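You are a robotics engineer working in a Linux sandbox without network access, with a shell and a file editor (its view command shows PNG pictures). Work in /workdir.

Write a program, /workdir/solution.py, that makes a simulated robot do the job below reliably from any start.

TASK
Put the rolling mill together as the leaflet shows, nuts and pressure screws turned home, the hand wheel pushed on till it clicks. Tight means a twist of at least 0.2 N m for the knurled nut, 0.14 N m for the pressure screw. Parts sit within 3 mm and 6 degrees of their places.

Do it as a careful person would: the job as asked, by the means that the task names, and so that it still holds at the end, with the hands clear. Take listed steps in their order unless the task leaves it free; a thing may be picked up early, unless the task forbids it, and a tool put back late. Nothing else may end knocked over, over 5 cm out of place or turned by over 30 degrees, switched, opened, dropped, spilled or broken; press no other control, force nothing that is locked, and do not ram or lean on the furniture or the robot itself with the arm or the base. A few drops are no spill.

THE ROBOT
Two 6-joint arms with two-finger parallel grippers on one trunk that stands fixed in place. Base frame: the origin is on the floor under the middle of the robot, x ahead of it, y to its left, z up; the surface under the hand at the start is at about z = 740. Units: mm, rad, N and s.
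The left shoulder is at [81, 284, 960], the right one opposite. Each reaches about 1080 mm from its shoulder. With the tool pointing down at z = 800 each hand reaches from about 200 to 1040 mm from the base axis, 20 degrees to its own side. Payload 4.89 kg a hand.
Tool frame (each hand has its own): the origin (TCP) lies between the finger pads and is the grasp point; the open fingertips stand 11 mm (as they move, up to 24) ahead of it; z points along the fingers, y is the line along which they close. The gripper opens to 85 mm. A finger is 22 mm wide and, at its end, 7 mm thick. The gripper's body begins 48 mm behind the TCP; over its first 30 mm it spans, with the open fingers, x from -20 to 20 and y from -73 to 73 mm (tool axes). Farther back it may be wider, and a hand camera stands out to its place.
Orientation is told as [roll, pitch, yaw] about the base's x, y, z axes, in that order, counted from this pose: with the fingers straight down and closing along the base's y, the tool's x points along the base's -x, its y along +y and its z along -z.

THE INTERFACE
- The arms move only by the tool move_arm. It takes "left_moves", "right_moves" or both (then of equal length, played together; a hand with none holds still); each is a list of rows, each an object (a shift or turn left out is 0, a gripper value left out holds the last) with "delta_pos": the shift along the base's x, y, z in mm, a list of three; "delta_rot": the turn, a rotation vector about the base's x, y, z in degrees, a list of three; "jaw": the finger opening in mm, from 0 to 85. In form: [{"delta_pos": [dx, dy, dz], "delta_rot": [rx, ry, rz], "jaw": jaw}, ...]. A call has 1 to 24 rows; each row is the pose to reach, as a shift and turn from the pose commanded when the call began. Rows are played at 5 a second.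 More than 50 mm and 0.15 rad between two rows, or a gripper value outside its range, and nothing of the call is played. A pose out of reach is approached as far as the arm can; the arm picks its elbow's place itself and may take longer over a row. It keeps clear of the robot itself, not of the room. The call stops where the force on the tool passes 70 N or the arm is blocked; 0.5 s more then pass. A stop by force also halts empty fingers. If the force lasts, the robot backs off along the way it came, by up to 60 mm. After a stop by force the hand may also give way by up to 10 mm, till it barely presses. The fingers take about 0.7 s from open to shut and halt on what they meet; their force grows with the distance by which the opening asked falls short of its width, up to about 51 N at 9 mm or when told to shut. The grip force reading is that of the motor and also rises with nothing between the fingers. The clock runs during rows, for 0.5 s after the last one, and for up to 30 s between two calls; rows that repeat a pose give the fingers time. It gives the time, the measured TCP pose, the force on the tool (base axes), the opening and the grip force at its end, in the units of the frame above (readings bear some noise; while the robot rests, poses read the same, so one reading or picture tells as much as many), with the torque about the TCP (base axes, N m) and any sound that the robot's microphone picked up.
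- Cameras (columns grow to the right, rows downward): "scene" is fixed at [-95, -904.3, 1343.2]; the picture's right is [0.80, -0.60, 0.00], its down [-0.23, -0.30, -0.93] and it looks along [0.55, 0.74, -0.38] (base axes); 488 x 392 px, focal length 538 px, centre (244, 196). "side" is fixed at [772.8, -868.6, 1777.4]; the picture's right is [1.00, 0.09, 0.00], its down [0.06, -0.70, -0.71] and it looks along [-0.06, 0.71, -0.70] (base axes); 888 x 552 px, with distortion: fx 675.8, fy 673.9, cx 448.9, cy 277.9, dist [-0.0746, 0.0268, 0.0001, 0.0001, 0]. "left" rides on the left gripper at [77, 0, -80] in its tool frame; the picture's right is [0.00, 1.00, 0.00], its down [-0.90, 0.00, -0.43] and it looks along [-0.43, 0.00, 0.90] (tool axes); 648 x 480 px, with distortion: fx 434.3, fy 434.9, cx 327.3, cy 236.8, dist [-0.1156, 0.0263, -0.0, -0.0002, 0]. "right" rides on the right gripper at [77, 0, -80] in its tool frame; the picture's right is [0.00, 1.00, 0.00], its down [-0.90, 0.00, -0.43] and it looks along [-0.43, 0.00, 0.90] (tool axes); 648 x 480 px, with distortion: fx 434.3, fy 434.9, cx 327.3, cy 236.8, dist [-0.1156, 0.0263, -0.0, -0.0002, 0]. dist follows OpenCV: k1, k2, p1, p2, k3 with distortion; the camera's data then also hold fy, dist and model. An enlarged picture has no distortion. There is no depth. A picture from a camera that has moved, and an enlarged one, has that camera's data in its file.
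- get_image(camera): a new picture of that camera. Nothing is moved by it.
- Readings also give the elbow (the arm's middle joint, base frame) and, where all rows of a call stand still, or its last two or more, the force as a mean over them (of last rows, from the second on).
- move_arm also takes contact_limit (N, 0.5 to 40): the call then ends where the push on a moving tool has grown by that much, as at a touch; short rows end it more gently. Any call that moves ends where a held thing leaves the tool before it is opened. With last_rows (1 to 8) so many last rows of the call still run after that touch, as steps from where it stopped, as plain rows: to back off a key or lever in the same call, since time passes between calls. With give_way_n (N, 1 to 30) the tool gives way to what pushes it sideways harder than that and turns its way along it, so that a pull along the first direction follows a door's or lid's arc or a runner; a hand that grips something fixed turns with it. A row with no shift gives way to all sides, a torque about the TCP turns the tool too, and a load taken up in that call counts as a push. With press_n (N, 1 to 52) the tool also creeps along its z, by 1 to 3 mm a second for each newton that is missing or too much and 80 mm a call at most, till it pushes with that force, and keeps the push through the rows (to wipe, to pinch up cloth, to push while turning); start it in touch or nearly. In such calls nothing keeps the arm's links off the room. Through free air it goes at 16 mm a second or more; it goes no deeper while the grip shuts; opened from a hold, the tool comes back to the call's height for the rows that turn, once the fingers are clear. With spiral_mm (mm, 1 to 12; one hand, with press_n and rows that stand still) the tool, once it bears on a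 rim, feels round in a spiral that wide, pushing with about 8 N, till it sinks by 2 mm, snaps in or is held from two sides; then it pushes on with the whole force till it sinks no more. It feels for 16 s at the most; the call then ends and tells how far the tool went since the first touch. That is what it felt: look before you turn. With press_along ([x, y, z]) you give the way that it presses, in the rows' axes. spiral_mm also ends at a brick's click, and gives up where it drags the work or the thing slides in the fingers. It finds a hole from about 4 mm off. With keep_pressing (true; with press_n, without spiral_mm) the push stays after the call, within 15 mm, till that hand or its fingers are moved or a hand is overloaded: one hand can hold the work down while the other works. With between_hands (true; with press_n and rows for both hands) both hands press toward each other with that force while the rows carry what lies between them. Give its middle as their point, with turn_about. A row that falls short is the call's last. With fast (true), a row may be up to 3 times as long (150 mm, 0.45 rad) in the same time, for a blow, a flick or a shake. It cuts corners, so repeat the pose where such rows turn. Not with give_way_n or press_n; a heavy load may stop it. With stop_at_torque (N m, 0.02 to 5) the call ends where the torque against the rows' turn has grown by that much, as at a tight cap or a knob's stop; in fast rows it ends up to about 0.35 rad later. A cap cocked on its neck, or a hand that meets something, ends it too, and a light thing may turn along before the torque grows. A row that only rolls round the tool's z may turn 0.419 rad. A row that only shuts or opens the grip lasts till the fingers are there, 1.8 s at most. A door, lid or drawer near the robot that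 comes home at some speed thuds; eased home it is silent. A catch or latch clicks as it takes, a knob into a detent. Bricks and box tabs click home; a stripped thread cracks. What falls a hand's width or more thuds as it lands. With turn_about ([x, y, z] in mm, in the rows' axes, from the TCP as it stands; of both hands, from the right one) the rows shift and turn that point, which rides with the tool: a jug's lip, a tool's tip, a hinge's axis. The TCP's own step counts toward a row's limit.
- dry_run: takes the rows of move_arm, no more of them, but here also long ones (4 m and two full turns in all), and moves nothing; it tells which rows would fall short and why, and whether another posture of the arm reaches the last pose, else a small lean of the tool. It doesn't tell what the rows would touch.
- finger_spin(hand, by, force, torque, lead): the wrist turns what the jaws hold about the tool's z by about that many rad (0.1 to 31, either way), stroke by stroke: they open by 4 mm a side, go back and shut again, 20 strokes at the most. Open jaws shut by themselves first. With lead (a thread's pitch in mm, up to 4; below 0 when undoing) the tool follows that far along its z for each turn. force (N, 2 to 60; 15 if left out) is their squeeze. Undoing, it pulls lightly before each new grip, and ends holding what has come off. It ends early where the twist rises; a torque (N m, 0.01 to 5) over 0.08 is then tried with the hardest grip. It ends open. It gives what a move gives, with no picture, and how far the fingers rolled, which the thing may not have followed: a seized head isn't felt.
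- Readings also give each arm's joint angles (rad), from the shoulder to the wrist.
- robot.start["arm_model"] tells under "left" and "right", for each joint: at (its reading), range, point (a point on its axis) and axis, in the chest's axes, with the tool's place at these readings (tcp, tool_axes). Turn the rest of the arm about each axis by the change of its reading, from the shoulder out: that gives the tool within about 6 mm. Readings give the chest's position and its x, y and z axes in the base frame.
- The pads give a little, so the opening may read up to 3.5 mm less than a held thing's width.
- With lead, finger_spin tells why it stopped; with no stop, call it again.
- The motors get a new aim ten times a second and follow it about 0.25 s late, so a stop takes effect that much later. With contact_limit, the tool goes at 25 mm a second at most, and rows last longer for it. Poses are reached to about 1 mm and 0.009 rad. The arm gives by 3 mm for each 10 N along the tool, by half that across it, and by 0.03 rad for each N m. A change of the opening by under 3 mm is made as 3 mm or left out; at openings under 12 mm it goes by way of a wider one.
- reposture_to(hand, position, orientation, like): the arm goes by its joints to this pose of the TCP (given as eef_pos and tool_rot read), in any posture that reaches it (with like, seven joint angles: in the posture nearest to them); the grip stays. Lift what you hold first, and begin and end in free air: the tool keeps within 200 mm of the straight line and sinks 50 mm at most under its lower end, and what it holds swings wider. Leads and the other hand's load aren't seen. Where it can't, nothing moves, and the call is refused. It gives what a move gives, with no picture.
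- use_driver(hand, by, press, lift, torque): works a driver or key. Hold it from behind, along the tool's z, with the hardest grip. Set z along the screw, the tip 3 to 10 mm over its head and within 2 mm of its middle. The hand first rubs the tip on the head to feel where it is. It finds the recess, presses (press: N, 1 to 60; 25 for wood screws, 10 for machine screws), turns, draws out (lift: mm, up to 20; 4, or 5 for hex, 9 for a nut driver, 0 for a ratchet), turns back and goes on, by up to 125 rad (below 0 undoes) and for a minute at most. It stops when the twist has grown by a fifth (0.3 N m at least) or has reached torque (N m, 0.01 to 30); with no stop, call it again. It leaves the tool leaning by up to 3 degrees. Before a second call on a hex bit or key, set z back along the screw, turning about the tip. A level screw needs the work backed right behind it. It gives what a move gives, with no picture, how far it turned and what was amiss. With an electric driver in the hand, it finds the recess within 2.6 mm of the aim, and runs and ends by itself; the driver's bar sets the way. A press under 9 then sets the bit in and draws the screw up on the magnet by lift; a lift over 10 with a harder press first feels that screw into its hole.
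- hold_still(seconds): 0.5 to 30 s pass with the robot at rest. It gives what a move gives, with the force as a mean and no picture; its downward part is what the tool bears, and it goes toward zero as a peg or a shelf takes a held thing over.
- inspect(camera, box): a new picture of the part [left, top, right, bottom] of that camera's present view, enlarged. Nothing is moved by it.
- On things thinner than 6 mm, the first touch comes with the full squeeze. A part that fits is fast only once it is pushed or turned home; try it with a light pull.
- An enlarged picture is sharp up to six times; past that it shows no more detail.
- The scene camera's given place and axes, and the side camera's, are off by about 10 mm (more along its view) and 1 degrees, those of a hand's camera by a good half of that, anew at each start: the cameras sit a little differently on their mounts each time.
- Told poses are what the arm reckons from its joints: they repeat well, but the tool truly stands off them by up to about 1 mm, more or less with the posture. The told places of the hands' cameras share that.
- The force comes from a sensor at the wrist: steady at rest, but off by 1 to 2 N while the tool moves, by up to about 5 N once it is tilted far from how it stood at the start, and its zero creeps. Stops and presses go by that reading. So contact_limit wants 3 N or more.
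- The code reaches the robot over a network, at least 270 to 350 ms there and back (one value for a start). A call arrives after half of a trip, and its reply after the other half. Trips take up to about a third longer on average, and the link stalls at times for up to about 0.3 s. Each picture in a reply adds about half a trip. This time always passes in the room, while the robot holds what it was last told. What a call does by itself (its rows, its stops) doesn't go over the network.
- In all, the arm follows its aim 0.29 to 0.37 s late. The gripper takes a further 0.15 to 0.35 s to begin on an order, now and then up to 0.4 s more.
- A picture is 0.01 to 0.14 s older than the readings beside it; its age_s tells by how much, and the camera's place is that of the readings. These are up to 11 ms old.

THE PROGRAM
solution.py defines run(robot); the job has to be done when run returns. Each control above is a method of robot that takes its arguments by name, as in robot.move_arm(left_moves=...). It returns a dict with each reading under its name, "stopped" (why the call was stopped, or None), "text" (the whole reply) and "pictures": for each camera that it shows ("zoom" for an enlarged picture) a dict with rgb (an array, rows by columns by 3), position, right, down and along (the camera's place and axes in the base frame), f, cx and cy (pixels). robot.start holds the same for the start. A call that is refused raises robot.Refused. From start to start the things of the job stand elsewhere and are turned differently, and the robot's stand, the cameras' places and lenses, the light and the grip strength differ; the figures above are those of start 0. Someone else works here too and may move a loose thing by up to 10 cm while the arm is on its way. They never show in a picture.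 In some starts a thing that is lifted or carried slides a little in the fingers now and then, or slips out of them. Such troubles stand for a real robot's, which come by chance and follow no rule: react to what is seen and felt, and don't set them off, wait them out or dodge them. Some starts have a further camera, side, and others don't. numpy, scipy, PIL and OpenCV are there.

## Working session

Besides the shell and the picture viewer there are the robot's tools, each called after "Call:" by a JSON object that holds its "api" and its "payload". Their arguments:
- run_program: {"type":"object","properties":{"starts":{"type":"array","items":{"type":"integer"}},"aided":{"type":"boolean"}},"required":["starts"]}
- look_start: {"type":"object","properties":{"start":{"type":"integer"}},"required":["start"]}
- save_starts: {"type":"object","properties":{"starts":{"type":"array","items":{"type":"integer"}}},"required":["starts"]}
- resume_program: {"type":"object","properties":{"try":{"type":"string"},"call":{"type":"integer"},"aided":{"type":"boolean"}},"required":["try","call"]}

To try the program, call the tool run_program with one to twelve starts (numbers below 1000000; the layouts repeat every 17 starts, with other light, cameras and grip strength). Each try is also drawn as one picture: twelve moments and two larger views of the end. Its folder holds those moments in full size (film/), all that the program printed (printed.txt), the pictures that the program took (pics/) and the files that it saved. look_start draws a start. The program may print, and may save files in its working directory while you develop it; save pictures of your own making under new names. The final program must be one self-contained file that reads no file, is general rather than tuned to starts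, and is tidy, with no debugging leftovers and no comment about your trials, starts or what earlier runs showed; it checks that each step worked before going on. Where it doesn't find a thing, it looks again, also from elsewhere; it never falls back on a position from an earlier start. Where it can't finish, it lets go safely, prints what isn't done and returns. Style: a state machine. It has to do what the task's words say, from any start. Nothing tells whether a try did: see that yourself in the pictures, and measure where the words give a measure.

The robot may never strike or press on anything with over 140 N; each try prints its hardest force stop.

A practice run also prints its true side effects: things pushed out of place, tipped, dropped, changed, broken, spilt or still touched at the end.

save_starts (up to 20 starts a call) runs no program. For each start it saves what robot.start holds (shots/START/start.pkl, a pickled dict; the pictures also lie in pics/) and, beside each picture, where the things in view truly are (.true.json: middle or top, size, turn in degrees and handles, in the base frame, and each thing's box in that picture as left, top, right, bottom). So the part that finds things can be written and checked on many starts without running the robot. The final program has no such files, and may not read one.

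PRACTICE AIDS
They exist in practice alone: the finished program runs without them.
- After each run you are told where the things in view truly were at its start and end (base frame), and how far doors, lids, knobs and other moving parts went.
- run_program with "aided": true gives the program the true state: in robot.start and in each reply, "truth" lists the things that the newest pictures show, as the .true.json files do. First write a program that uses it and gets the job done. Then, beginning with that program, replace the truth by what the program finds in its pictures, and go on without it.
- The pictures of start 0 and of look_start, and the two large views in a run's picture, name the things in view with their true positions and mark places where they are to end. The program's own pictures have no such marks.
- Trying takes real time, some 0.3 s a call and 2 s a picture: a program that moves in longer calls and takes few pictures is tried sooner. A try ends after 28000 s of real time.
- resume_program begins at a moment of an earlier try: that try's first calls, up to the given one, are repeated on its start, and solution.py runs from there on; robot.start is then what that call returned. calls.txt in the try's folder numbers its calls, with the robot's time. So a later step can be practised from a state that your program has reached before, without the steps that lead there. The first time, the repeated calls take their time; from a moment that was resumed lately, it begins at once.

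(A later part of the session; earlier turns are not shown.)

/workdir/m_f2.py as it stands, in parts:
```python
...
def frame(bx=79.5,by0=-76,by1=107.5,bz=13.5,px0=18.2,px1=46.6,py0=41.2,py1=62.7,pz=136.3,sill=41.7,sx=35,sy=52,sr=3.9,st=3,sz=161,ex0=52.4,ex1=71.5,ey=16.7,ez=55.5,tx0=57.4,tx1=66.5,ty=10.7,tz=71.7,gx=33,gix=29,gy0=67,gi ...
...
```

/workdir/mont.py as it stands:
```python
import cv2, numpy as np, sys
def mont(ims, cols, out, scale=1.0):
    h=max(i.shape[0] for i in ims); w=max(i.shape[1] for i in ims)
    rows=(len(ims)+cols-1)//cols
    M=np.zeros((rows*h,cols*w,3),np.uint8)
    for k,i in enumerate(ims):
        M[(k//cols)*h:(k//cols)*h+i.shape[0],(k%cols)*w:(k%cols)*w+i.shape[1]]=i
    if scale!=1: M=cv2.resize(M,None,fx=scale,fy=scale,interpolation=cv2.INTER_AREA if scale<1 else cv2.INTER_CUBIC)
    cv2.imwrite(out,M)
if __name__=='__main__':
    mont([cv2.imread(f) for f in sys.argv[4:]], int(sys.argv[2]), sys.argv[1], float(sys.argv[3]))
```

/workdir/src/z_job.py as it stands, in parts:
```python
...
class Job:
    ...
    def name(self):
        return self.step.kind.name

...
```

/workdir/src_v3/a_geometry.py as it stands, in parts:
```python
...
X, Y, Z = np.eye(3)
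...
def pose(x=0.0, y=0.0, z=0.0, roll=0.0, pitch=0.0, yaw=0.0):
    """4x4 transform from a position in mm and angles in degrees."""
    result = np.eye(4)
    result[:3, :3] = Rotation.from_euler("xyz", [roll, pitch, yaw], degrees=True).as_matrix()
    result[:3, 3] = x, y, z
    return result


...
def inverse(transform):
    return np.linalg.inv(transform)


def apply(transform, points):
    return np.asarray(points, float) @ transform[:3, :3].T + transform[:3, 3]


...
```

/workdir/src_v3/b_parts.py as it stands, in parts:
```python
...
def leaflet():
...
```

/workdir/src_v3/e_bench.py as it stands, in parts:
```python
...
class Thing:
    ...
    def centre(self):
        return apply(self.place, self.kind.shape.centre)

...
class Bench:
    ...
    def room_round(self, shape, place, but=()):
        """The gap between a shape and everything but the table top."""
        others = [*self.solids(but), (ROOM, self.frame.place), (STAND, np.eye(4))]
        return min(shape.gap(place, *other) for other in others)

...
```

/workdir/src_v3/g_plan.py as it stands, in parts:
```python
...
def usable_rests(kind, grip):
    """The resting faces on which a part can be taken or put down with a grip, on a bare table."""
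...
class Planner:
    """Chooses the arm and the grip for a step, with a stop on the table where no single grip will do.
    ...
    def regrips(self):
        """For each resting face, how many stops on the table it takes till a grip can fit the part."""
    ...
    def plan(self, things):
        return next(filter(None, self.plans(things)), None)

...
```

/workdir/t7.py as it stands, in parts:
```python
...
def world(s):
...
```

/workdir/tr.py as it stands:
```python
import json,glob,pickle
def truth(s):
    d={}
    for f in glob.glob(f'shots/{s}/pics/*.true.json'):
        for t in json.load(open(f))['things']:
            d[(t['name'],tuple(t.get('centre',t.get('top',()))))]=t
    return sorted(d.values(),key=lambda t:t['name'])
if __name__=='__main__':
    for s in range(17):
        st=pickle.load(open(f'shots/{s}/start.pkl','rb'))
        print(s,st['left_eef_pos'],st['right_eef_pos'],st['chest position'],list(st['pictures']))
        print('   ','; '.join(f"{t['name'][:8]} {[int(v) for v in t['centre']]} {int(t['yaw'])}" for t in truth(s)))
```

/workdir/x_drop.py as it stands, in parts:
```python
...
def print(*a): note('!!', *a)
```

View /workdir/view/a.png

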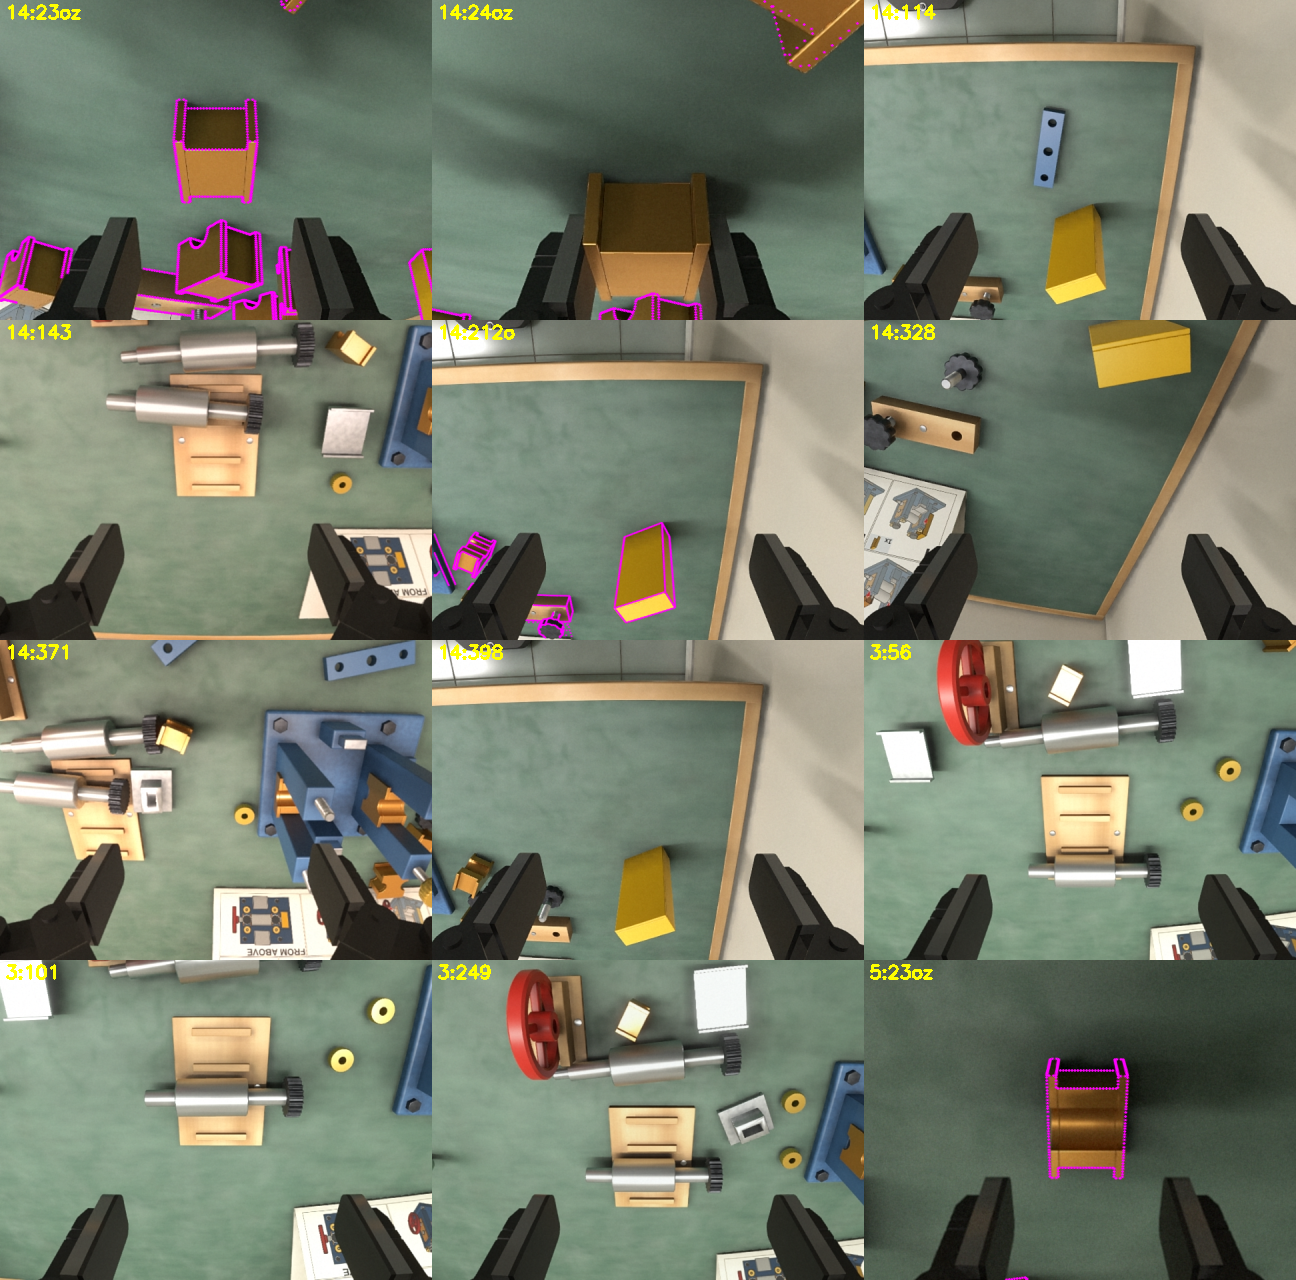

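```bash
cd /workdir && export OMP_NUM_THREADS=1 OPENBLAS_NUM_THREADS=1 && cat > t15.py <<'E'
# regrip chains from every resting face at random spots: t15.py N kind...
from dev import *
from t7 import world
import time
N=int(sys.argv[1]); rng=np.random.default_rng(1); steps=leaflet()
for step in steps:
    k=step.kind
    if step is not [s for s in steps if s.kind is k][0] or sys.argv[2:] and not any(a in k.name for a in sys.argv[2:]): continue
    for i,rest in enumerate(k.rests):
        out=[]; t0=time.time()
        for n in range(N):
            s=int(rng.integers(17)); b=world(s)
            for st in steps[:steps.index(step)]:
                t=[t for t in b.things if t.loose and t.kind is st.kind][0]; t.place=b.frame.place@st.seat; t.loose=False
            t=[t for t in b.things if t.loose and t.kind is k][0]; c=apply(inverse(b.frame.place),t.centre)
            while True:
                xy=c[:2]+rng.normal(0,55,2); t.place=b.frame.place@pose(*xy,yaw=rng.uniform(0,360))@rest
                if b.room_round(k.shape,t.place,[t])>2 and xy[0]>-225 and xy[1]<510: break
            gap=b.room_round(k.shape,t.place,[t]); r=''
            for m in range(6):
                P_=Planner(b,step); pl=P_.plan([t])
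                if pl is None: r+=f'X(gap{gap:.0f},x{t.centre[0]:.0f})'; break
                if pl.goal is None: r+='.'; break
                pl.thing.place=pl.goal; r+='r' if pl.thing is t else 'm'
            out.append(r)
        print(k.name[:9],i,np.round(k.downs[i],1),sum(i in usable_rests(k,g) for g in k.grips),P_.regrips.get(i),' '.join(out),round(time.time()-t0),flush=True)
E
(python3 t15.py 5 bearing roller > o1.txt 2>&1 & python3 t15.py 5 plate nut screw feed guard > o2.txt 2>&1; wait); cat o1.txt o2.txt
```

```text
saddle be 0 [-0. -0. -1.] 24 0 r. . . . r. 3
saddle be 1 [0. 1. 0.] 32 None mX(gap8,x461) X(gap30,x429) mX(gap9,x675) X(gap4,x698) mmX(gap14,x615) 9
saddle be 2 [1. 0. 0.] 38 1 rrrrrr rrr. rrr. mmrrrr rrrrrr 20
saddle be 3 [0. 0. 1.] 8 2 rrrrrr rr. rrrrrr rrrrrr rrrr. 13
long roll 0 [-0. -0. -1.] 14 0 . . m. . . 4
double be 0 [-0. -0. -1.] 56 0 r. r. . X(gap3,x908) . 6
double be 1 [0. 1. 0.] 16 1 r. r. r. rr. r. 7
double be 2 [1. 0. 0.] 22 1 r. X(gap13,x961) rr. r. X(gap7,x955) 7
short rol 0 [-0. -0. -1.] 14 0 . . . . . 3
arch bear 0 [-0. -0. -1.] 56 0 . . . . . 2
arch bear 1 [0. 1. 0.] 32 1 rr. rr. r. rrr. r. 13
arch bear 2 [1. 0. 0.] 38 0 . r. r. r. r. 7
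arch bear 3 [0. 0. 1.] 30 1 r. rr. r. rr. rr. 22
bridge pl 0 [-0. -0. -1.] 32 0 . . . . . 1
bridge pl 1 [0. 1. 0.] 3 None X(gap26,x655) X(gap20,x711) X(gap30,x672) X(gap17,x606) X(gap30,x600) 7
knurled n 0 [-0. -0. -1.] 20 0 . . . . . 2
knurled n 1 [0. 0. 1.] 4 None X(gap30,x718) X(gap30,x581) X(gap27,x432) X(gap24,x635) X(gap30,x543) 45
knurled n 2 [1. 0. 0.] 43 0 . . . r. . 54
pressure  0 [0. 0. 1.] 1 None X(gap12,x619) X(gap30,x1022) X(gap30,x771) X(gap30,x638) mX(gap4,x886) 6
pressure  1 [ 1.   0.  -0.3] 32 0 . r. . r. r. 9
feed tabl 0 [-0. -0. -1.] 135 0 . . . r. r. 12
feed tabl 1 [0. 0. 1.] 0 None mX(gap17,x507) X(gap24,x546) X(gap30,x538) X(gap21,x924) X(gap30,x488) 42
feed tabl 2 [ 0.   1.  -0.5] 15 1 r. r. r. r. r. 33
feed tabl 3 [ 1.   0.  -0.5] 82 0 r. r. r. . r. 33
gear guar 0 [-0. -0. -1.] 70 0 . . . . . 2
gear guar 1 [0. 1. 0.] 6 None rrr. rrrr. X(gap30,x653) r. rrrrrr 22
gear guar 2 [-0. -1. -0.] 8 0 r. r. . r. . 6
gear guar 3 [1. 0. 0.] 13 1 rr. r. r. rr. rr. 13
gear guar 4 [-1. -0. -0.] 13 1 r. X(gap30,x918) r. rr. rr. 9
gear guar 5 [0. 0. 1.] 10 2 rrrr. rrrrrr rrrrrr X(gap30,x1025) rr. 27
```

```bash
cd /workdir; ls; wc -l src/*.py; cat build.py; cat src/a_geometry.py src/b_parts.py
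```

```text
build.py
dev.py
devhook.py
drops.py
ed.py
exlib.py
kin0.py
leaf.py
leaflets.pkl
m_cal.py
m_f2.py
m_frame.py
m_joint.py
m_parts.py
m_w.py
mont.py
mounts0.pkl
mounts1.pkl
mounts2.pkl
o1.txt
o2.txt
pics
runs
shots
show.py
show2.py
solution.py
src
src_v1
src_v2
src_v3
start0
stats.py
t1.py
t10.py
t11.py
t12.py
t13.py
t14.py
t15.py
t2.py
t3.py
t4.py
t5.py
t6.py
t7.py
t8.py
t9.py
tr.py
tri.py
view
x_drop.py
x_dry.py
x_room.py
x_room2.py
x_wheel.py
   217 src/a_geometry.py
   300 src/b_parts.py
   186 src/c_vision.py
   174 src/d_arm.py
   200 src/e_bench.py
   285 src/f_search.py
   241 src/g_plan.py
   169 src/h_crew.py
   433 src/z_job.py
  2205 total
import glob,sys,pickle,base64,zlib,re
s=''.join(open(f).read() for f in sorted(glob.glob('/workdir/src/*.py')))
if 'final' in sys.argv: s=re.sub(r'(?m)^ *note\(.*\n','',s)
else: s+=open('/workdir/devhook.py').read()
for a in sys.argv[1:]:
    if a.endswith('.py'): s+='\n'+open(a).read()
    elif a.endswith('.pkl'):
        s+='\nRESUME = '+repr(base64.b64encode(zlib.compress(open(a,'rb').read())).decode())+'\n'; print('resume at call',pickle.load(open(a,'rb'))['calls'])
    elif '=' in a: s+='\n'+a+'\n'
open('/workdir/solution.py','w').write(s)
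compile(s,'solution.py','exec'); print(len(s.splitlines()),'lines')
import contextlib
import copy
import functools
import itertools
import re
from collections import Counter, namedtuple
from dataclasses import dataclass, field

import cv2
import numpy as np
from scipy.optimize import least_squares
from scipy.spatial import ConvexHull
from scipy.spatial.transform import Rotation

# ---------------------------------------------------------------- geometry

X, Y, Z = np.eye(3)
FAR = 30.0


def pose(x=0.0, y=0.0, z=0.0, roll=0.0, pitch=0.0, yaw=0.0):
    """4x4 transform from a position in mm and angles in degrees."""
    result = np.eye(4)
    result[:3, :3] = Rotation.from_euler("xyz", [roll, pitch, yaw], degrees=True).as_matrix()
    result[:3, 3] = x, y, z
    return result


def twist(step):
    """4x4 transform from a shift in mm and a rotation vector in degrees."""
    result = np.eye(4)
    result[:3, :3] = cv2.Rodrigues(np.radians(np.array(step[3:], float)))[0]
    result[:3, 3] = step[:3]
    return result


def inverse(transform):
    return np.linalg.inv(transform)


def apply(transform, points):
    return np.asarray(points, float) @ transform[:3, :3].T + transform[:3, 3]


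def shifted(transform, shift):
    result = transform.copy()
    result[:3, 3] += shift
    return result


def raised(transform, height):
    return shifted(transform, (0, 0, height))


def difference(start, end):
    """Shift and rotation vector (degrees), in base axes, that lead from one pose to another."""
    turn = Rotation.from_matrix(end[:3, :3] @ start[:3, :3].T).as_rotvec(degrees=True)
    return np.concatenate([end[:3, 3] - start[:3, 3], turn])


def moved(transform, step):
    """The pose after a shift and a turn about its own origin, both in base axes."""
    result = shifted(transform, step[:3])
    result[:3, :3] = twist(step)[:3, :3] @ transform[:3, :3]
    return result


def unit(vectors):
    return vectors / np.maximum(np.linalg.norm(vectors, axis=-1, keepdims=True), 1e-9)


def heading(transform):
    return float(np.degrees(np.arctan2(transform[1, 0], transform[0, 0])))


def angle_between(first, second):
    return float(np.degrees(np.arccos(np.clip(np.dot(first, second), -1, 1))))


class Prism:
    """A convex, counter-clockwise outline drawn out along a coordinate axis."""

    def __init__(self, outline, low, high, axis=2):
        outline = np.asarray(outline, float)
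        count = len(outline)
        bottom, top = (np.roll(np.c_[outline, np.full(count, level)], axis + 1, 1) for level in (low, high))
        up = np.tile(np.eye(3)[axis], (count, 1))
        sides = unit(np.cross(np.roll(bottom, -1, 0) - bottom, up))
        self.normals = np.vstack([sides, up[0], -up[0]])
        self.offsets = np.r_[(sides * bottom).sum(1), high, -low]
        self.corners = np.vstack([bottom, top])
        self.edges = np.stack([np.vstack([bottom, top, bottom]),
                               np.vstack([np.roll(bottom, -1, 0), np.roll(top, -1, 0), top]),
                               np.vstack([sides, sides, sides]),
                               np.vstack([-up, up, np.roll(sides, 1, 0)])], 1)

    def placed(self, transform):
        result = copy.copy(self)
        result.normals = self.normals @ transform[:3, :3].T
        result.offsets = self.offsets + result.normals @ transform[:3, 3]
        result.corners = apply(transform, self.corners)
        result.edges = self.edges @ transform[:3, :3].T
        result.edges[:, :2] += transform[:3, 3]
        return result


def box(x0, x1, y0, y1, z0, z1):
    x0, x1 = sorted((x0, x1))
    y0, y1 = sorted((y0, y1))
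    return Prism([(x0, y0), (x1, y0), (x1, y1), (x0, y1)], z0, z1)


def circle(radius, centre=(0, 0), count=32):
    angles = np.arange(count) * 2 * np.pi / count
    return np.c_[np.cos(angles), np.sin(angles)] * radius + centre


def cylinder(radius, low, high, centre=(0, 0), axis=2, count=32):
    return Prism(circle(radius, centre, count), low, high, axis)


def bar(start, end, radius, half_width):
    """A link with round ends between two pivots in the y-z plane."""
    ends = np.vstack([circle(radius, start, 8), circle(radius, end, 8)])
    return Prism(ends[ConvexHull(ends).vertices], -half_width, half_width, 0)


def mark(outline, level, facing=1, axis=2):
    """Edges of a closed line that lies on a flat face, such as the mouth of a hole."""
    starts = np.roll(np.c_[outline, np.full(len(outline), level)], axis + 1, 1)
    normals = np.tile(facing * np.eye(3)[axis], (len(outline), 1))
    return np.stack([starts, np.roll(starts, -1, 0), normals, normals], 1)


class Shape:
    """A rigid thing: a union of prisms, with points sampled along its edges.

    `plain` prisms hide what lies behind them but have no edges worth matching.
    """

    def __init__(self, prisms, marks=(), plain=(), spacing=2.0):
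        self.prisms = prisms
        solids = list(prisms) + list(plain)
        self.normals = np.vstack([solid.normals for solid in solids])
        self.offsets = np.concatenate([solid.offsets for solid in solids])
        self.first = np.cumsum([0] + [len(solid.offsets) for solid in solids[:-1]])
        self.hulls = [solid.corners for solid in solids]
        self.corners = np.vstack(self.hulls)
        self.low, self.high = self.corners.min(0), self.corners.max(0)
        self.centre = (self.low + self.high) / 2
        self.radius = np.linalg.norm(self.corners - self.centre, axis=1).max()
        self.edges = edges = np.vstack([solid.edges for solid in prisms] + list(marks))
        lengths = np.linalg.norm(edges[:, 1] - edges[:, 0], axis=1)
        counts = np.maximum(1, (lengths / spacing).astype(int))
        index = np.repeat(np.arange(len(edges)), counts)
        share = np.concatenate([(np.arange(count) + 0.5) / count for count in counts])
        start, end, one, other = edges[index].transpose(1, 0, 2)
        points = start + share[:, None] * (end - start)
        keep = np.ones(len(points), bool)
        for probe in (one + other, one - 0.5 * other, other - 0.5 * one):
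            keep &= self.distance(points + 0.1 * probe) > 0
        self.index, self.share = index[keep], share[keep]
        self.points, self.tangents = points[keep], unit(end - start)[keep]
        self.one, self.other = one[keep], other[keep]
        bend = (self.one * self.other).sum(1)
        self.smooth = (bend > 0.85) & (bend < 0.99999)
        probes = np.vstack([self.corners, self.points])
        self.probes = probes[np.unique(np.round(probes / 3), axis=0, return_index=True)[1]]

    def core(self):
        """Some points spread through the inside."""
        points = np.random.default_rng(0).uniform(self.low, self.high, (2000, 3))
        return points[self.distance(points) < -0.5][:120]

    def distance(self, points):
        """Signed distance to the surface; a lower bound outside."""
        return np.maximum.reduceat(points @ self.normals.T - self.offsets, self.first, 1).min(1)

    def nearest(self, points, radii=0.0):
        """The least distance to any of the points, or to balls round them; FAR at most."""
        radii = np.broadcast_to(radii, len(points))
        rough = np.maximum(self.low - points, points - self.high).max(1)
        near = rough - radii < FAR
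        if not near.any():
            return FAR
        return min(FAR, (np.maximum(self.distance(points[near]), rough[near]) - radii[near]).min())

    def gap(self, place, other, other_place):
        """The distance between this shape and another one, each at its place; FAR at most."""
        into = inverse(other_place) @ place
        if np.linalg.norm(apply(into, self.centre) - other.centre) > self.radius + other.radius + FAR:
            return FAR
        return min(other.nearest(apply(into, self.probes)), self.nearest(apply(inverse(into), other.corners)))

    def hides(self, points, eye):
        """Which of the points cannot be seen from the eye."""
        rays = points - eye
        share = np.clip(rays @ (self.centre - eye) / (rays ** 2).sum(1), 0, 1)
        hidden = np.linalg.norm(eye + share[:, None] * rays - self.centre, axis=1) < self.radius
        outside = points[hidden] @ self.normals.T - self.offsets
        slope = (eye @ self.normals.T - self.offsets) - outside
        slope[np.abs(slope) < 1e-9] = 1e-9
        crossing = -outside / slope
        enter = np.maximum.reduceat(np.where(slope < 0, crossing, 0.0), self.first, 1)
        leave = np.minimum.reduceat(np.where(slope > 0, crossing, 1.0), self.first, 1)
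        hidden[hidden] = (np.maximum(enter, 0) < np.minimum(leave, 1)).any(1)
        return hidden

    def visible(self, eye):
        """Indices of the edge points that show from the eye."""
        sight = unit(eye - self.points)
        one, other = (self.one * sight).sum(1), (self.other * sight).sum(1)
        facing = np.where(self.smooth, one * other < 0, np.maximum(one, other) > 0.1)
        index = np.flatnonzero(facing)
        lifted = self.points[index] + 0.15 * (self.one[index] + self.other[index])
        return index[~self.hides(lifted, eye)]


# ---------------------------------------------------------------- the gripper


def fingertip(opening):
    """How far the fingertips stand ahead of the TCP."""
    return np.sqrt(57.15 ** 2 - (opening / 2 - 5.5) ** 2) - 32.5


def pad_shape():
    """The pad of the finger on +y, with its inner face at y = 0 and its tip at z = 0."""
    arc = [(5 * np.cos(angle) - 5, 5 * np.sin(angle) + 6) for angle in np.linspace(0, np.pi / 2, 7)]
    outline = [(-37.5, -11)] + [(z, -x) for z, x in arc[::-1]] + arc + [(-37.5, 11)]
    return Shape([Prism(outline, 0, 6.55, 1)], [np.array([[(11, 1.55, -37.5), (11, 1.55, -5), X, X]])],
                 [box(-7.5, 7.5, 6.55, 12.5, -47.5, -7)], 0.7)


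@functools.cache
def hand_shape(opening, camera=True):
    """The gripper in the tool's frame."""
    inner, tip = opening / 2, fingertip(opening)
    swing = np.radians(29) - np.arcsin((inner - 5.5) / 57.15)
    solids = [box(-15, 15, -24, 24, -70, -50), box(-15, 15, -42, 42, -100, -66), cylinder(39, -150, -94, count=12),
              box(-53, -28, -18, 18, -118, -80)]
    if camera:
        solids += [box(60, 99, -15, 15, -118, -80), box(35, 62, -7, 7, -128, -98)]
    for side in (1, -1):
        knuckle = (side * (30.6 + 32 * np.cos(swing)), 32 * np.sin(swing) - 83.5)
        pivot, heel = (side * (inner + 7.7), tip - 44.5), (side * (inner + 25.7), tip - 51)
        solids += [bar((side * 13.2, -77.5), pivot, 6, 19.5), bar((side * 30.6, -83.5), knuckle, 8, 13.6),
                   bar(knuckle, heel, 6, 13.6), bar(pivot, heel, 6, 9),
                   box(-7.5, 7.5, side * (inner + 6), side * (inner + 13), tip - 45, tip - 7),
                   box(-11, 11, side * inner, side * (inner + 7), tip - 37.5, tip)]
    return Shape(solids, spacing=3)


PAD = pad_shape()

# ---------------------------------------------------------------- the parts

GREEN, BLUE, RED, GOLD, GLARE, DARK, GREY = range(7)


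@dataclass(eq=False)
class Grip:
    """A pose of the tool in a part's frame. Only a `firm` grip will do to fit the part."""
    tool: np.ndarray
    width: float
    cost: float
    firm: bool


def pinches(point, across, width, toward, tilts, depths=(4,), cost=0.0, firm=True):
    """Grips that close along `across`, with the fingertips `depths` beyond a point and tilted about that line."""
    grips = []
    for tilt, depth, flip in itertools.product(tilts, depths, (1, -1)):
        tool = np.eye(4)
        tool[:3, 1], tool[:3, 2] = flip * across, twist(np.r_[0, 0, 0, tilt * across])[:3, :3] @ toward
        tool[:3, 0] = np.cross(tool[:3, 1], tool[:3, 2])
        tool[:3, 3] = point + tool[:3, 2] * (depth - fingertip(width))
        grips.append(Grip(tool, width, cost + min(abs(tilt), 60) / 10 + 0.4 * (depths[0] - depth), firm))
    return grips


def turns(axis, step):
    return [twist(np.r_[0, 0, 0, angle * axis]) for angle in range(0, 360, step)]


@dataclass(eq=False)
class Kind:
    """What a sort of thing looks like, how it can lie and be held, and which turns leave it the same.

    downs: the directions in its own frame that can point down when it lies on the table.
    spin: the axis about which it looks the same at any angle.
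    stand: its pose over the table when it stands in its holder.
    contents: for a holder, the parts that come in it, and where.
    rivals: turns that change it, but leave most of its edges where they were.
    pushes: poses of the fingertips just short of where they can push it into its seat.
    """
    name: str
    shape: Shape
    colours: tuple
    downs: list = field(default_factory=lambda: [-Z])
    twins: list = field(default_factory=lambda: turns(Z, 180))
    spin: np.ndarray = None
    grips: list = ()
    stand: np.ndarray = None
    contents: list = ()
    rivals: list = ()
    pushes: list = ()

    def __post_init__(self):
        distinct = {}
        for grip in sorted(self.grips, key=lambda grip: grip.cost):
            distinct.setdefault(min(tuple(np.round(twin @ grip.tool, 2).flat) for twin in self.twins), grip)
        self.grips = list(distinct.values())
        top = np.array([0, 0, self.shape.high[2] + 3])
        self.pushes = self.pushes or pinches(top, Y, 13, -Z, (0,), (0,)) + pinches(top + 3 * Z, Y, 13, -Z, (20, -20), (0,))
        self.rests = []
        for down in self.downs:
            rest = np.eye(4)
            rest[:3, :3] = Rotation.align_vectors([-Z], [down])[0].as_matrix()
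            middle = apply(rest, self.shape.centre)
            self.rests.append(shifted(rest, (-middle[0], -middle[1], -apply(rest, self.shape.corners)[:, 2].min())))


SLIGHT = (0, 5, -5, 10, -10, 15, -15, 20, -20, 30, -30, 40, -40)
AROUND = range(-165, 181, 15)
FLIPS = [pose(), pose(yaw=180), pose(roll=180), pose(pitch=180)]


def flips(height):
    return [pose(z=height / 2) @ flip @ pose(z=-height / 2) for flip in FLIPS]


def frame_shape():
    solids = [box(-79, 79, -75.8, 107.7, 0, 12.6), box(-29, 29, 68.4, 72.4, 12.6, 23.5),
              box(-29, 29, 99.3, 103.3, 12.6, 23.5)]
    bolts = []
    for a in (1, -1):
        solids += [box(-18.25, 18.25, a * 41.35, a * 62.65, 12.6, 41.7), box(a * 29, a * 33, 68.4, 103.3, 12.6, 23.5),
                   box(a * 52.7, a * 70.9, -16.9, 16.9, 12.6, 55.3), box(a * 57.5, a * 66.5, -10.7, 10.7, 55.3, 71.6)]
        for b in (1, -1):
            stud = (a * 35, b * 52)
            solids += [box(a * 18.25, a * 46.65, b * 41.35, b * 62.65, 12.6, 136.7),
                       cylinder(4, 136.7, 160.3, stud, count=12), cylinder(3, 160.3, 161.3, stud, count=12)]
            bolts.append(cylinder(9, 12.6, 20.2, (a * 67, b * 62), count=8))
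    return Shape(solids, plain=bolts)


def bearing(name, height, groove_above, groove_below, pinch_height):
    xs = -9.45 * np.cos(np.linspace(0, np.pi, 9))
    groove = np.sqrt(np.maximum(9.45 ** 2 - xs ** 2, 0))
    top, bottom = height - groove_above * groove, groove_below * groove
    solids = [Prism([(bottom[i], xs[i]), (top[i], xs[i]), (top[i + 1], xs[i + 1]), (bottom[i + 1], xs[i + 1])],
                    -15, 15, 1) for i in range(8)]
    for a in (1, -1):
        solids += [box(a * 9.45, a * 17.5, -11.55, 11.55, 0, height),
                   box(a * 9.45, a * 22.5, 11.55, 15, 0, height), box(a * 9.45, a * 22.5, -15, -11.55, 0, height)]
    middle = np.array([0, 0, height / 2])
    grips = pinches(pinch_height * Z, Y, 30, -Z, SLIGHT, (5, 3))
    grips += pinches(middle, Y, 30, -Z, AROUND, (6, 2), 3, False)
    for side in (1, -1):
        grips += pinches(middle + 9 * side * Y, X, 45, -side * Y, range(-75, 76, 15), (8, 3), 5, False)
    same_ends = groove_above == groove_below
    return Kind(name, Shape(solids, spacing=1.2), (GOLD, GLARE), [-Z, Y, X] + [Z] * (not same_ends),
                flips(height) if same_ends else turns(Z, 180), grips=grips)


def roller(name, shaft_end, tip_end):
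    sections = [(20, -36, 36), (9, shaft_end, 77), (21.3, 77, 91)] + [(6, tip_end, shaft_end)] * (tip_end < shaft_end)
    shape = Shape([cylinder(*section, axis=1) for section in sections], spacing=1.5)
    grips = pinches(4 * Y, X, 40, -Z, (0, 8, -8, 16, -16, 24, -24), (8,))
    return Kind(name, shape, (GREY, GLARE, DARK), twins=turns(Y, 10), spin=Y, grips=grips, stand=pose(z=27))


def plate():
    holes = [mark(circle(radius, (x, 0), 16), level, facing) for x, radius in ((-35, 4.75), (0, 5.5), (35, 4.75))
             for level, facing in ((12, 1), (0, -1))]
    grips = pinches(7 * Z, Y, 24, -Z, SLIGHT, (4.5, 3, 1, -1))
    grips += pinches(7 * Z, Y, 24, -Z, (40, -40, 45, -45, 50, -50), (-3, -5), 4, False)
    grips += pinches(6 * Z, Z, 12, -Y, (0, 20, -20), (6,), 4, False)
    return Kind("bridge plate", Shape([box(-48, 48, -12, 12, 0, 12)], holes, spacing=1.2), (BLUE,), [-Z, Y],
                flips(12), grips=grips)


def nut():
    shape = Shape([cylinder(12.4, 4.5, 14), cylinder(11.7, 14, 14.8), cylinder(8.1, 0, 4.5)],
                  [mark(circle(4.35), 14.8), mark(circle(4.35), 0, -1)], spacing=1)
    grips = pinches(9 * Z, Y, 24.8, -Z, (0,), (5.5,))
    grips += pinches(9 * Z, Y, 24.8, -Z, [*SLIGHT[3:], *AROUND], (5, 2.5, 0), 12, False)
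    return Kind("knurled nut", shape, (GOLD, GLARE), [-Z, Z, X], turns(Z, 15), Z, grips)


def screw():
    lobes = [cylinder(5.5, 41.4, 51.2, centre, count=12) for centre in circle(12.3, count=10)]
    shape = Shape([cylinder(5, 0, 41.4, count=16), cylinder(13, 41.4, 51.2, count=10), *lobes], spacing=1.2)
    grips = pinches(46.5 * Z, Y, 34, -Z, (0,), (7,))
    grips += pinches(46.5 * Z, Y, 34, -Z, AROUND, (5, 2), 12, False)
    return Kind("pressure screw", shape, (DARK, GREY), [Z, (1, 0, -0.31)], turns(Z, 36), grips=grips, stand=pose())


def feed_table():
    shape = Shape([box(-24, 24, -25.3, 25.3, 22.5, 25.3), box(-24, 24, 25.3, 28, 22.5, 32.3),
                   box(-24, 24, -28, -25.3, 22.5, 32.3), box(-12, 12, -17, 17, 0, 22.5)], spacing=1.2)
    grips = [grip for x in (0, 9, -9, 15, -15, 19, -19)
             for grip in pinches((x, 0, 27), Y, 56, -Z, (*SLIGHT, 8, -8, 12, -12), (9,), (x / 12) ** 2)]
    grips += pinches(25 * Z, Y, 56, -Z, AROUND, (6,), 4, False) + pinches(24 * Z, X, 48, -Z, AROUND, (8,), 5, False)
    return Kind("feed table", shape, (GREY, GLARE), [-Z, Z, (0, 1, -0.49), (1, 0, -0.53)], grips=grips)


def guard():
    shape = Shape([box(-27.8, 27.8, 9.9, 12.4, 0, 118), box(-25.3, 25.3, -12.4, 9.9, 115.5, 118),
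                   box(-27.8, -25.3, -12.4, 9.9, 0, 118), box(25.3, 27.8, -12.4, 9.9, 0, 118)], spacing=1.5)
    grips = pinches((0, 2, 102), X, 55.6, -Z, (*SLIGHT, 50, -50, 60, -60), (8,))
    grips += pinches((0, 0, 102), Y, 24.8, -Z, AROUND, (8,), 6, False)
    grips += pinches((0, 0, 75), X, 55.6, -Z, AROUND, (6,), 4, False)
    return Kind("gear guard", shape, (GOLD, GLARE), [-Z, Y, -Y, X, -X, Z], [pose()], grips=grips,
                rivals=flips(118)[1:])


def wheel():
    outer, bevel, inner = (circle(radius, count=36) for radius in (47, 45, 39))
    solids = [cylinder(13, -5, 14, axis=1)]
    for i, j in zip(range(-1, 35), range(36)):
        solids += [Prism([inner[i], bevel[i], bevel[j], inner[j]], -7, 7, 1),
                   Prism([bevel[i], outer[i], outer[j], bevel[j]], -5, 5, 1)]
    bore = [mark(circle(6.25), 14, 1, 1), mark(circle(6.25), -5, -1, 1)]
    grips = pinches(43 * Z, Y, 14, -Z, (0,), (14, 6))
    pushes = [Grip(pose(y=-15, roll=-90 - tilt) @ pose(0, 6, 5 - fingertip(13), yaw=yaw), 13, 0, False)
              for tilt in (45, 35, 55) for yaw in (-90, 90)]
    return Kind("hand wheel", Shape(solids, bore, spacing=1.5), (RED,), [-Y, Y], turns(Y, 10), Y, grips, pose(z=52.2),
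                pushes=pushes)


FRAME = Kind("frame", frame_shape(), (BLUE,), twins=[pose()])
SADDLE = bearing("saddle bearing", 20, True, False, 10)
DOUBLE = bearing("double bearing", 40.5, True, True, 28)
ARCH = bearing("arch bearing", 32, False, True, 26)
LONG_ROLLER = roller("long roller", -82, -99)
SHORT_ROLLER = roller("short roller", -70, -70)
PLATE, NUT, SCREW, FEED_TABLE, GUARD, WHEEL = plate(), nut(), screw(), feed_table(), guard(), wheel()
PARTS = [SADDLE, DOUBLE, ARCH, LONG_ROLLER, SHORT_ROLLER, PLATE, NUT, SCREW, FEED_TABLE, GUARD, WHEEL]

RIBS = [box(x + a * 19, x + a * 23, -30, 30, 7, 12) for x in (43, -43) for a in (1, -1)]
HOLDERS = [
    Kind("roller cradle", Shape([box(-74.5, 74.5, -49.7, 49.7, 0, 7), *RIBS]), (GOLD, GREY, GLARE, DARK), twins=[pose()],
         contents=[(LONG_ROLLER, pose(-43, 0, 27)), (SHORT_ROLLER, pose(43, 0, 27))]),
    Kind("wheel stand", Shape([box(-45, 45, -30, 30, 0, 5), box(-40, 40, 8, 18, 5, 29), box(-40, 40, -18, -8, 5, 29)]),
         (GOLD, RED), twins=[pose()], contents=[(WHEEL, pose(z=52.2))]),
    Kind("screw block", Shape([box(-18, 18, -55, 55, 0, 20)]), (GOLD, DARK, GREY),
         contents=[(SCREW, pose(y=36)), (SCREW, pose(y=-36))]),
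]

LEAFLET = Kind("leaflet", Shape([Prism([(0, 0), (263, 154), (0, 195)], -212, 212, 1)], spacing=8),
               (BLUE, RED, GOLD, GLARE, DARK, GREY), twins=[pose()])

# What stands round the bench, in the frame's coordinates: the table top, two walls and a window sill.
GREEN_TOP = Shape([box(x, x + 106, y, y + 112, -1, 0) for x in range(-228, 408, 106) for y in range(-596, 524, 112)],
                  spacing=500)
TABLE = Shape([box(-250, 445, -1500, 550, -60, 0)], spacing=100)
ROOM = Shape([box(-1200, 600, 548, 700, -60, 1200), box(443, 600, -1500, 700, -60, 1200),
              box(-1200, -395, 487, 560, 258, 294)], spacing=100)
# The wrist, with its housings, gives the sill a wider berth.
BERTH = Shape([box(-1200, -375, 445, 560, 240, 310)], spacing=100)
# The robot's own stand, in the base frame.
STAND = Shape([box(-200, 180, -600, 600, 0, 800)], spacing=100)

# ---------------------------------------------------------------- the leaflet

Thread = namedtuple("Thread", "lead length torque")


@dataclass(eq=False)
class Step:
    """One part and its seat in the frame's coordinates.

    way: the direction in which it goes in; entry: how far before the seat it can first touch the mill;
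    rim: how far before the seat it has to find its guide; slack: how far it may slide home by itself.
    """
    kind: Kind
    seat: np.ndarray
    entry: float
    rim: float
    slack: float = 0.0
    thread: Thread = None
    way: np.ndarray = field(default_factory=lambda: -Z)

    @property
    def clicks(self):
        return self.kind is WHEEL

    @property
    def guided(self):
        """So near to its seat the part has surely found its guide."""
        if self.thread:
            return (self.thread.length + self.rim) / 2
        return self.rim / 2 if self.clicks else self.slack + 3

    def leaving(self, tool):
        """The pose to which the open hand draws back from the seat."""
        return raised(tool, self.entry + 10) if self.way[2] else tool @ pose(z=-50)


def leaflet():
    sides = (52, -52)
    return [
        *(Step(SADDLE, pose(0, y, 42), 120, 95, 14) for y in sides),
        Step(LONG_ROLLER, pose(z=62), 120, 20),
        *(Step(DOUBLE, pose(0, y, 62), 100, 75, 2) for y in sides),
        Step(SHORT_ROLLER, pose(z=102.6), 80, 20),
        *(Step(ARCH, pose(0, y, 102.8), 59, 35, 3) for y in sides),
        *(Step(PLATE, pose(0, y, 137), 25, 25) for y in sides),
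        *(Step(NUT, pose(x, y, 149), 13, 13, thread=Thread(1.25, 9.4, 0.3)) for x in (35, -35) for y in sides),
        *(Step(SCREW, pose(0, y, 134.5), 30, 15, thread=Thread(1.25, 7.7, 0.21)) for y in sides),
        *(Step(FEED_TABLE, pose(x, 0, 56), 110, 16) for x in (62, -62)),
        Step(GUARD, pose(0, 85.8, 14), 175, 10),
        Step(WHEEL, pose(0, -96, 62), 18, 18, way=Y),
    ]
```

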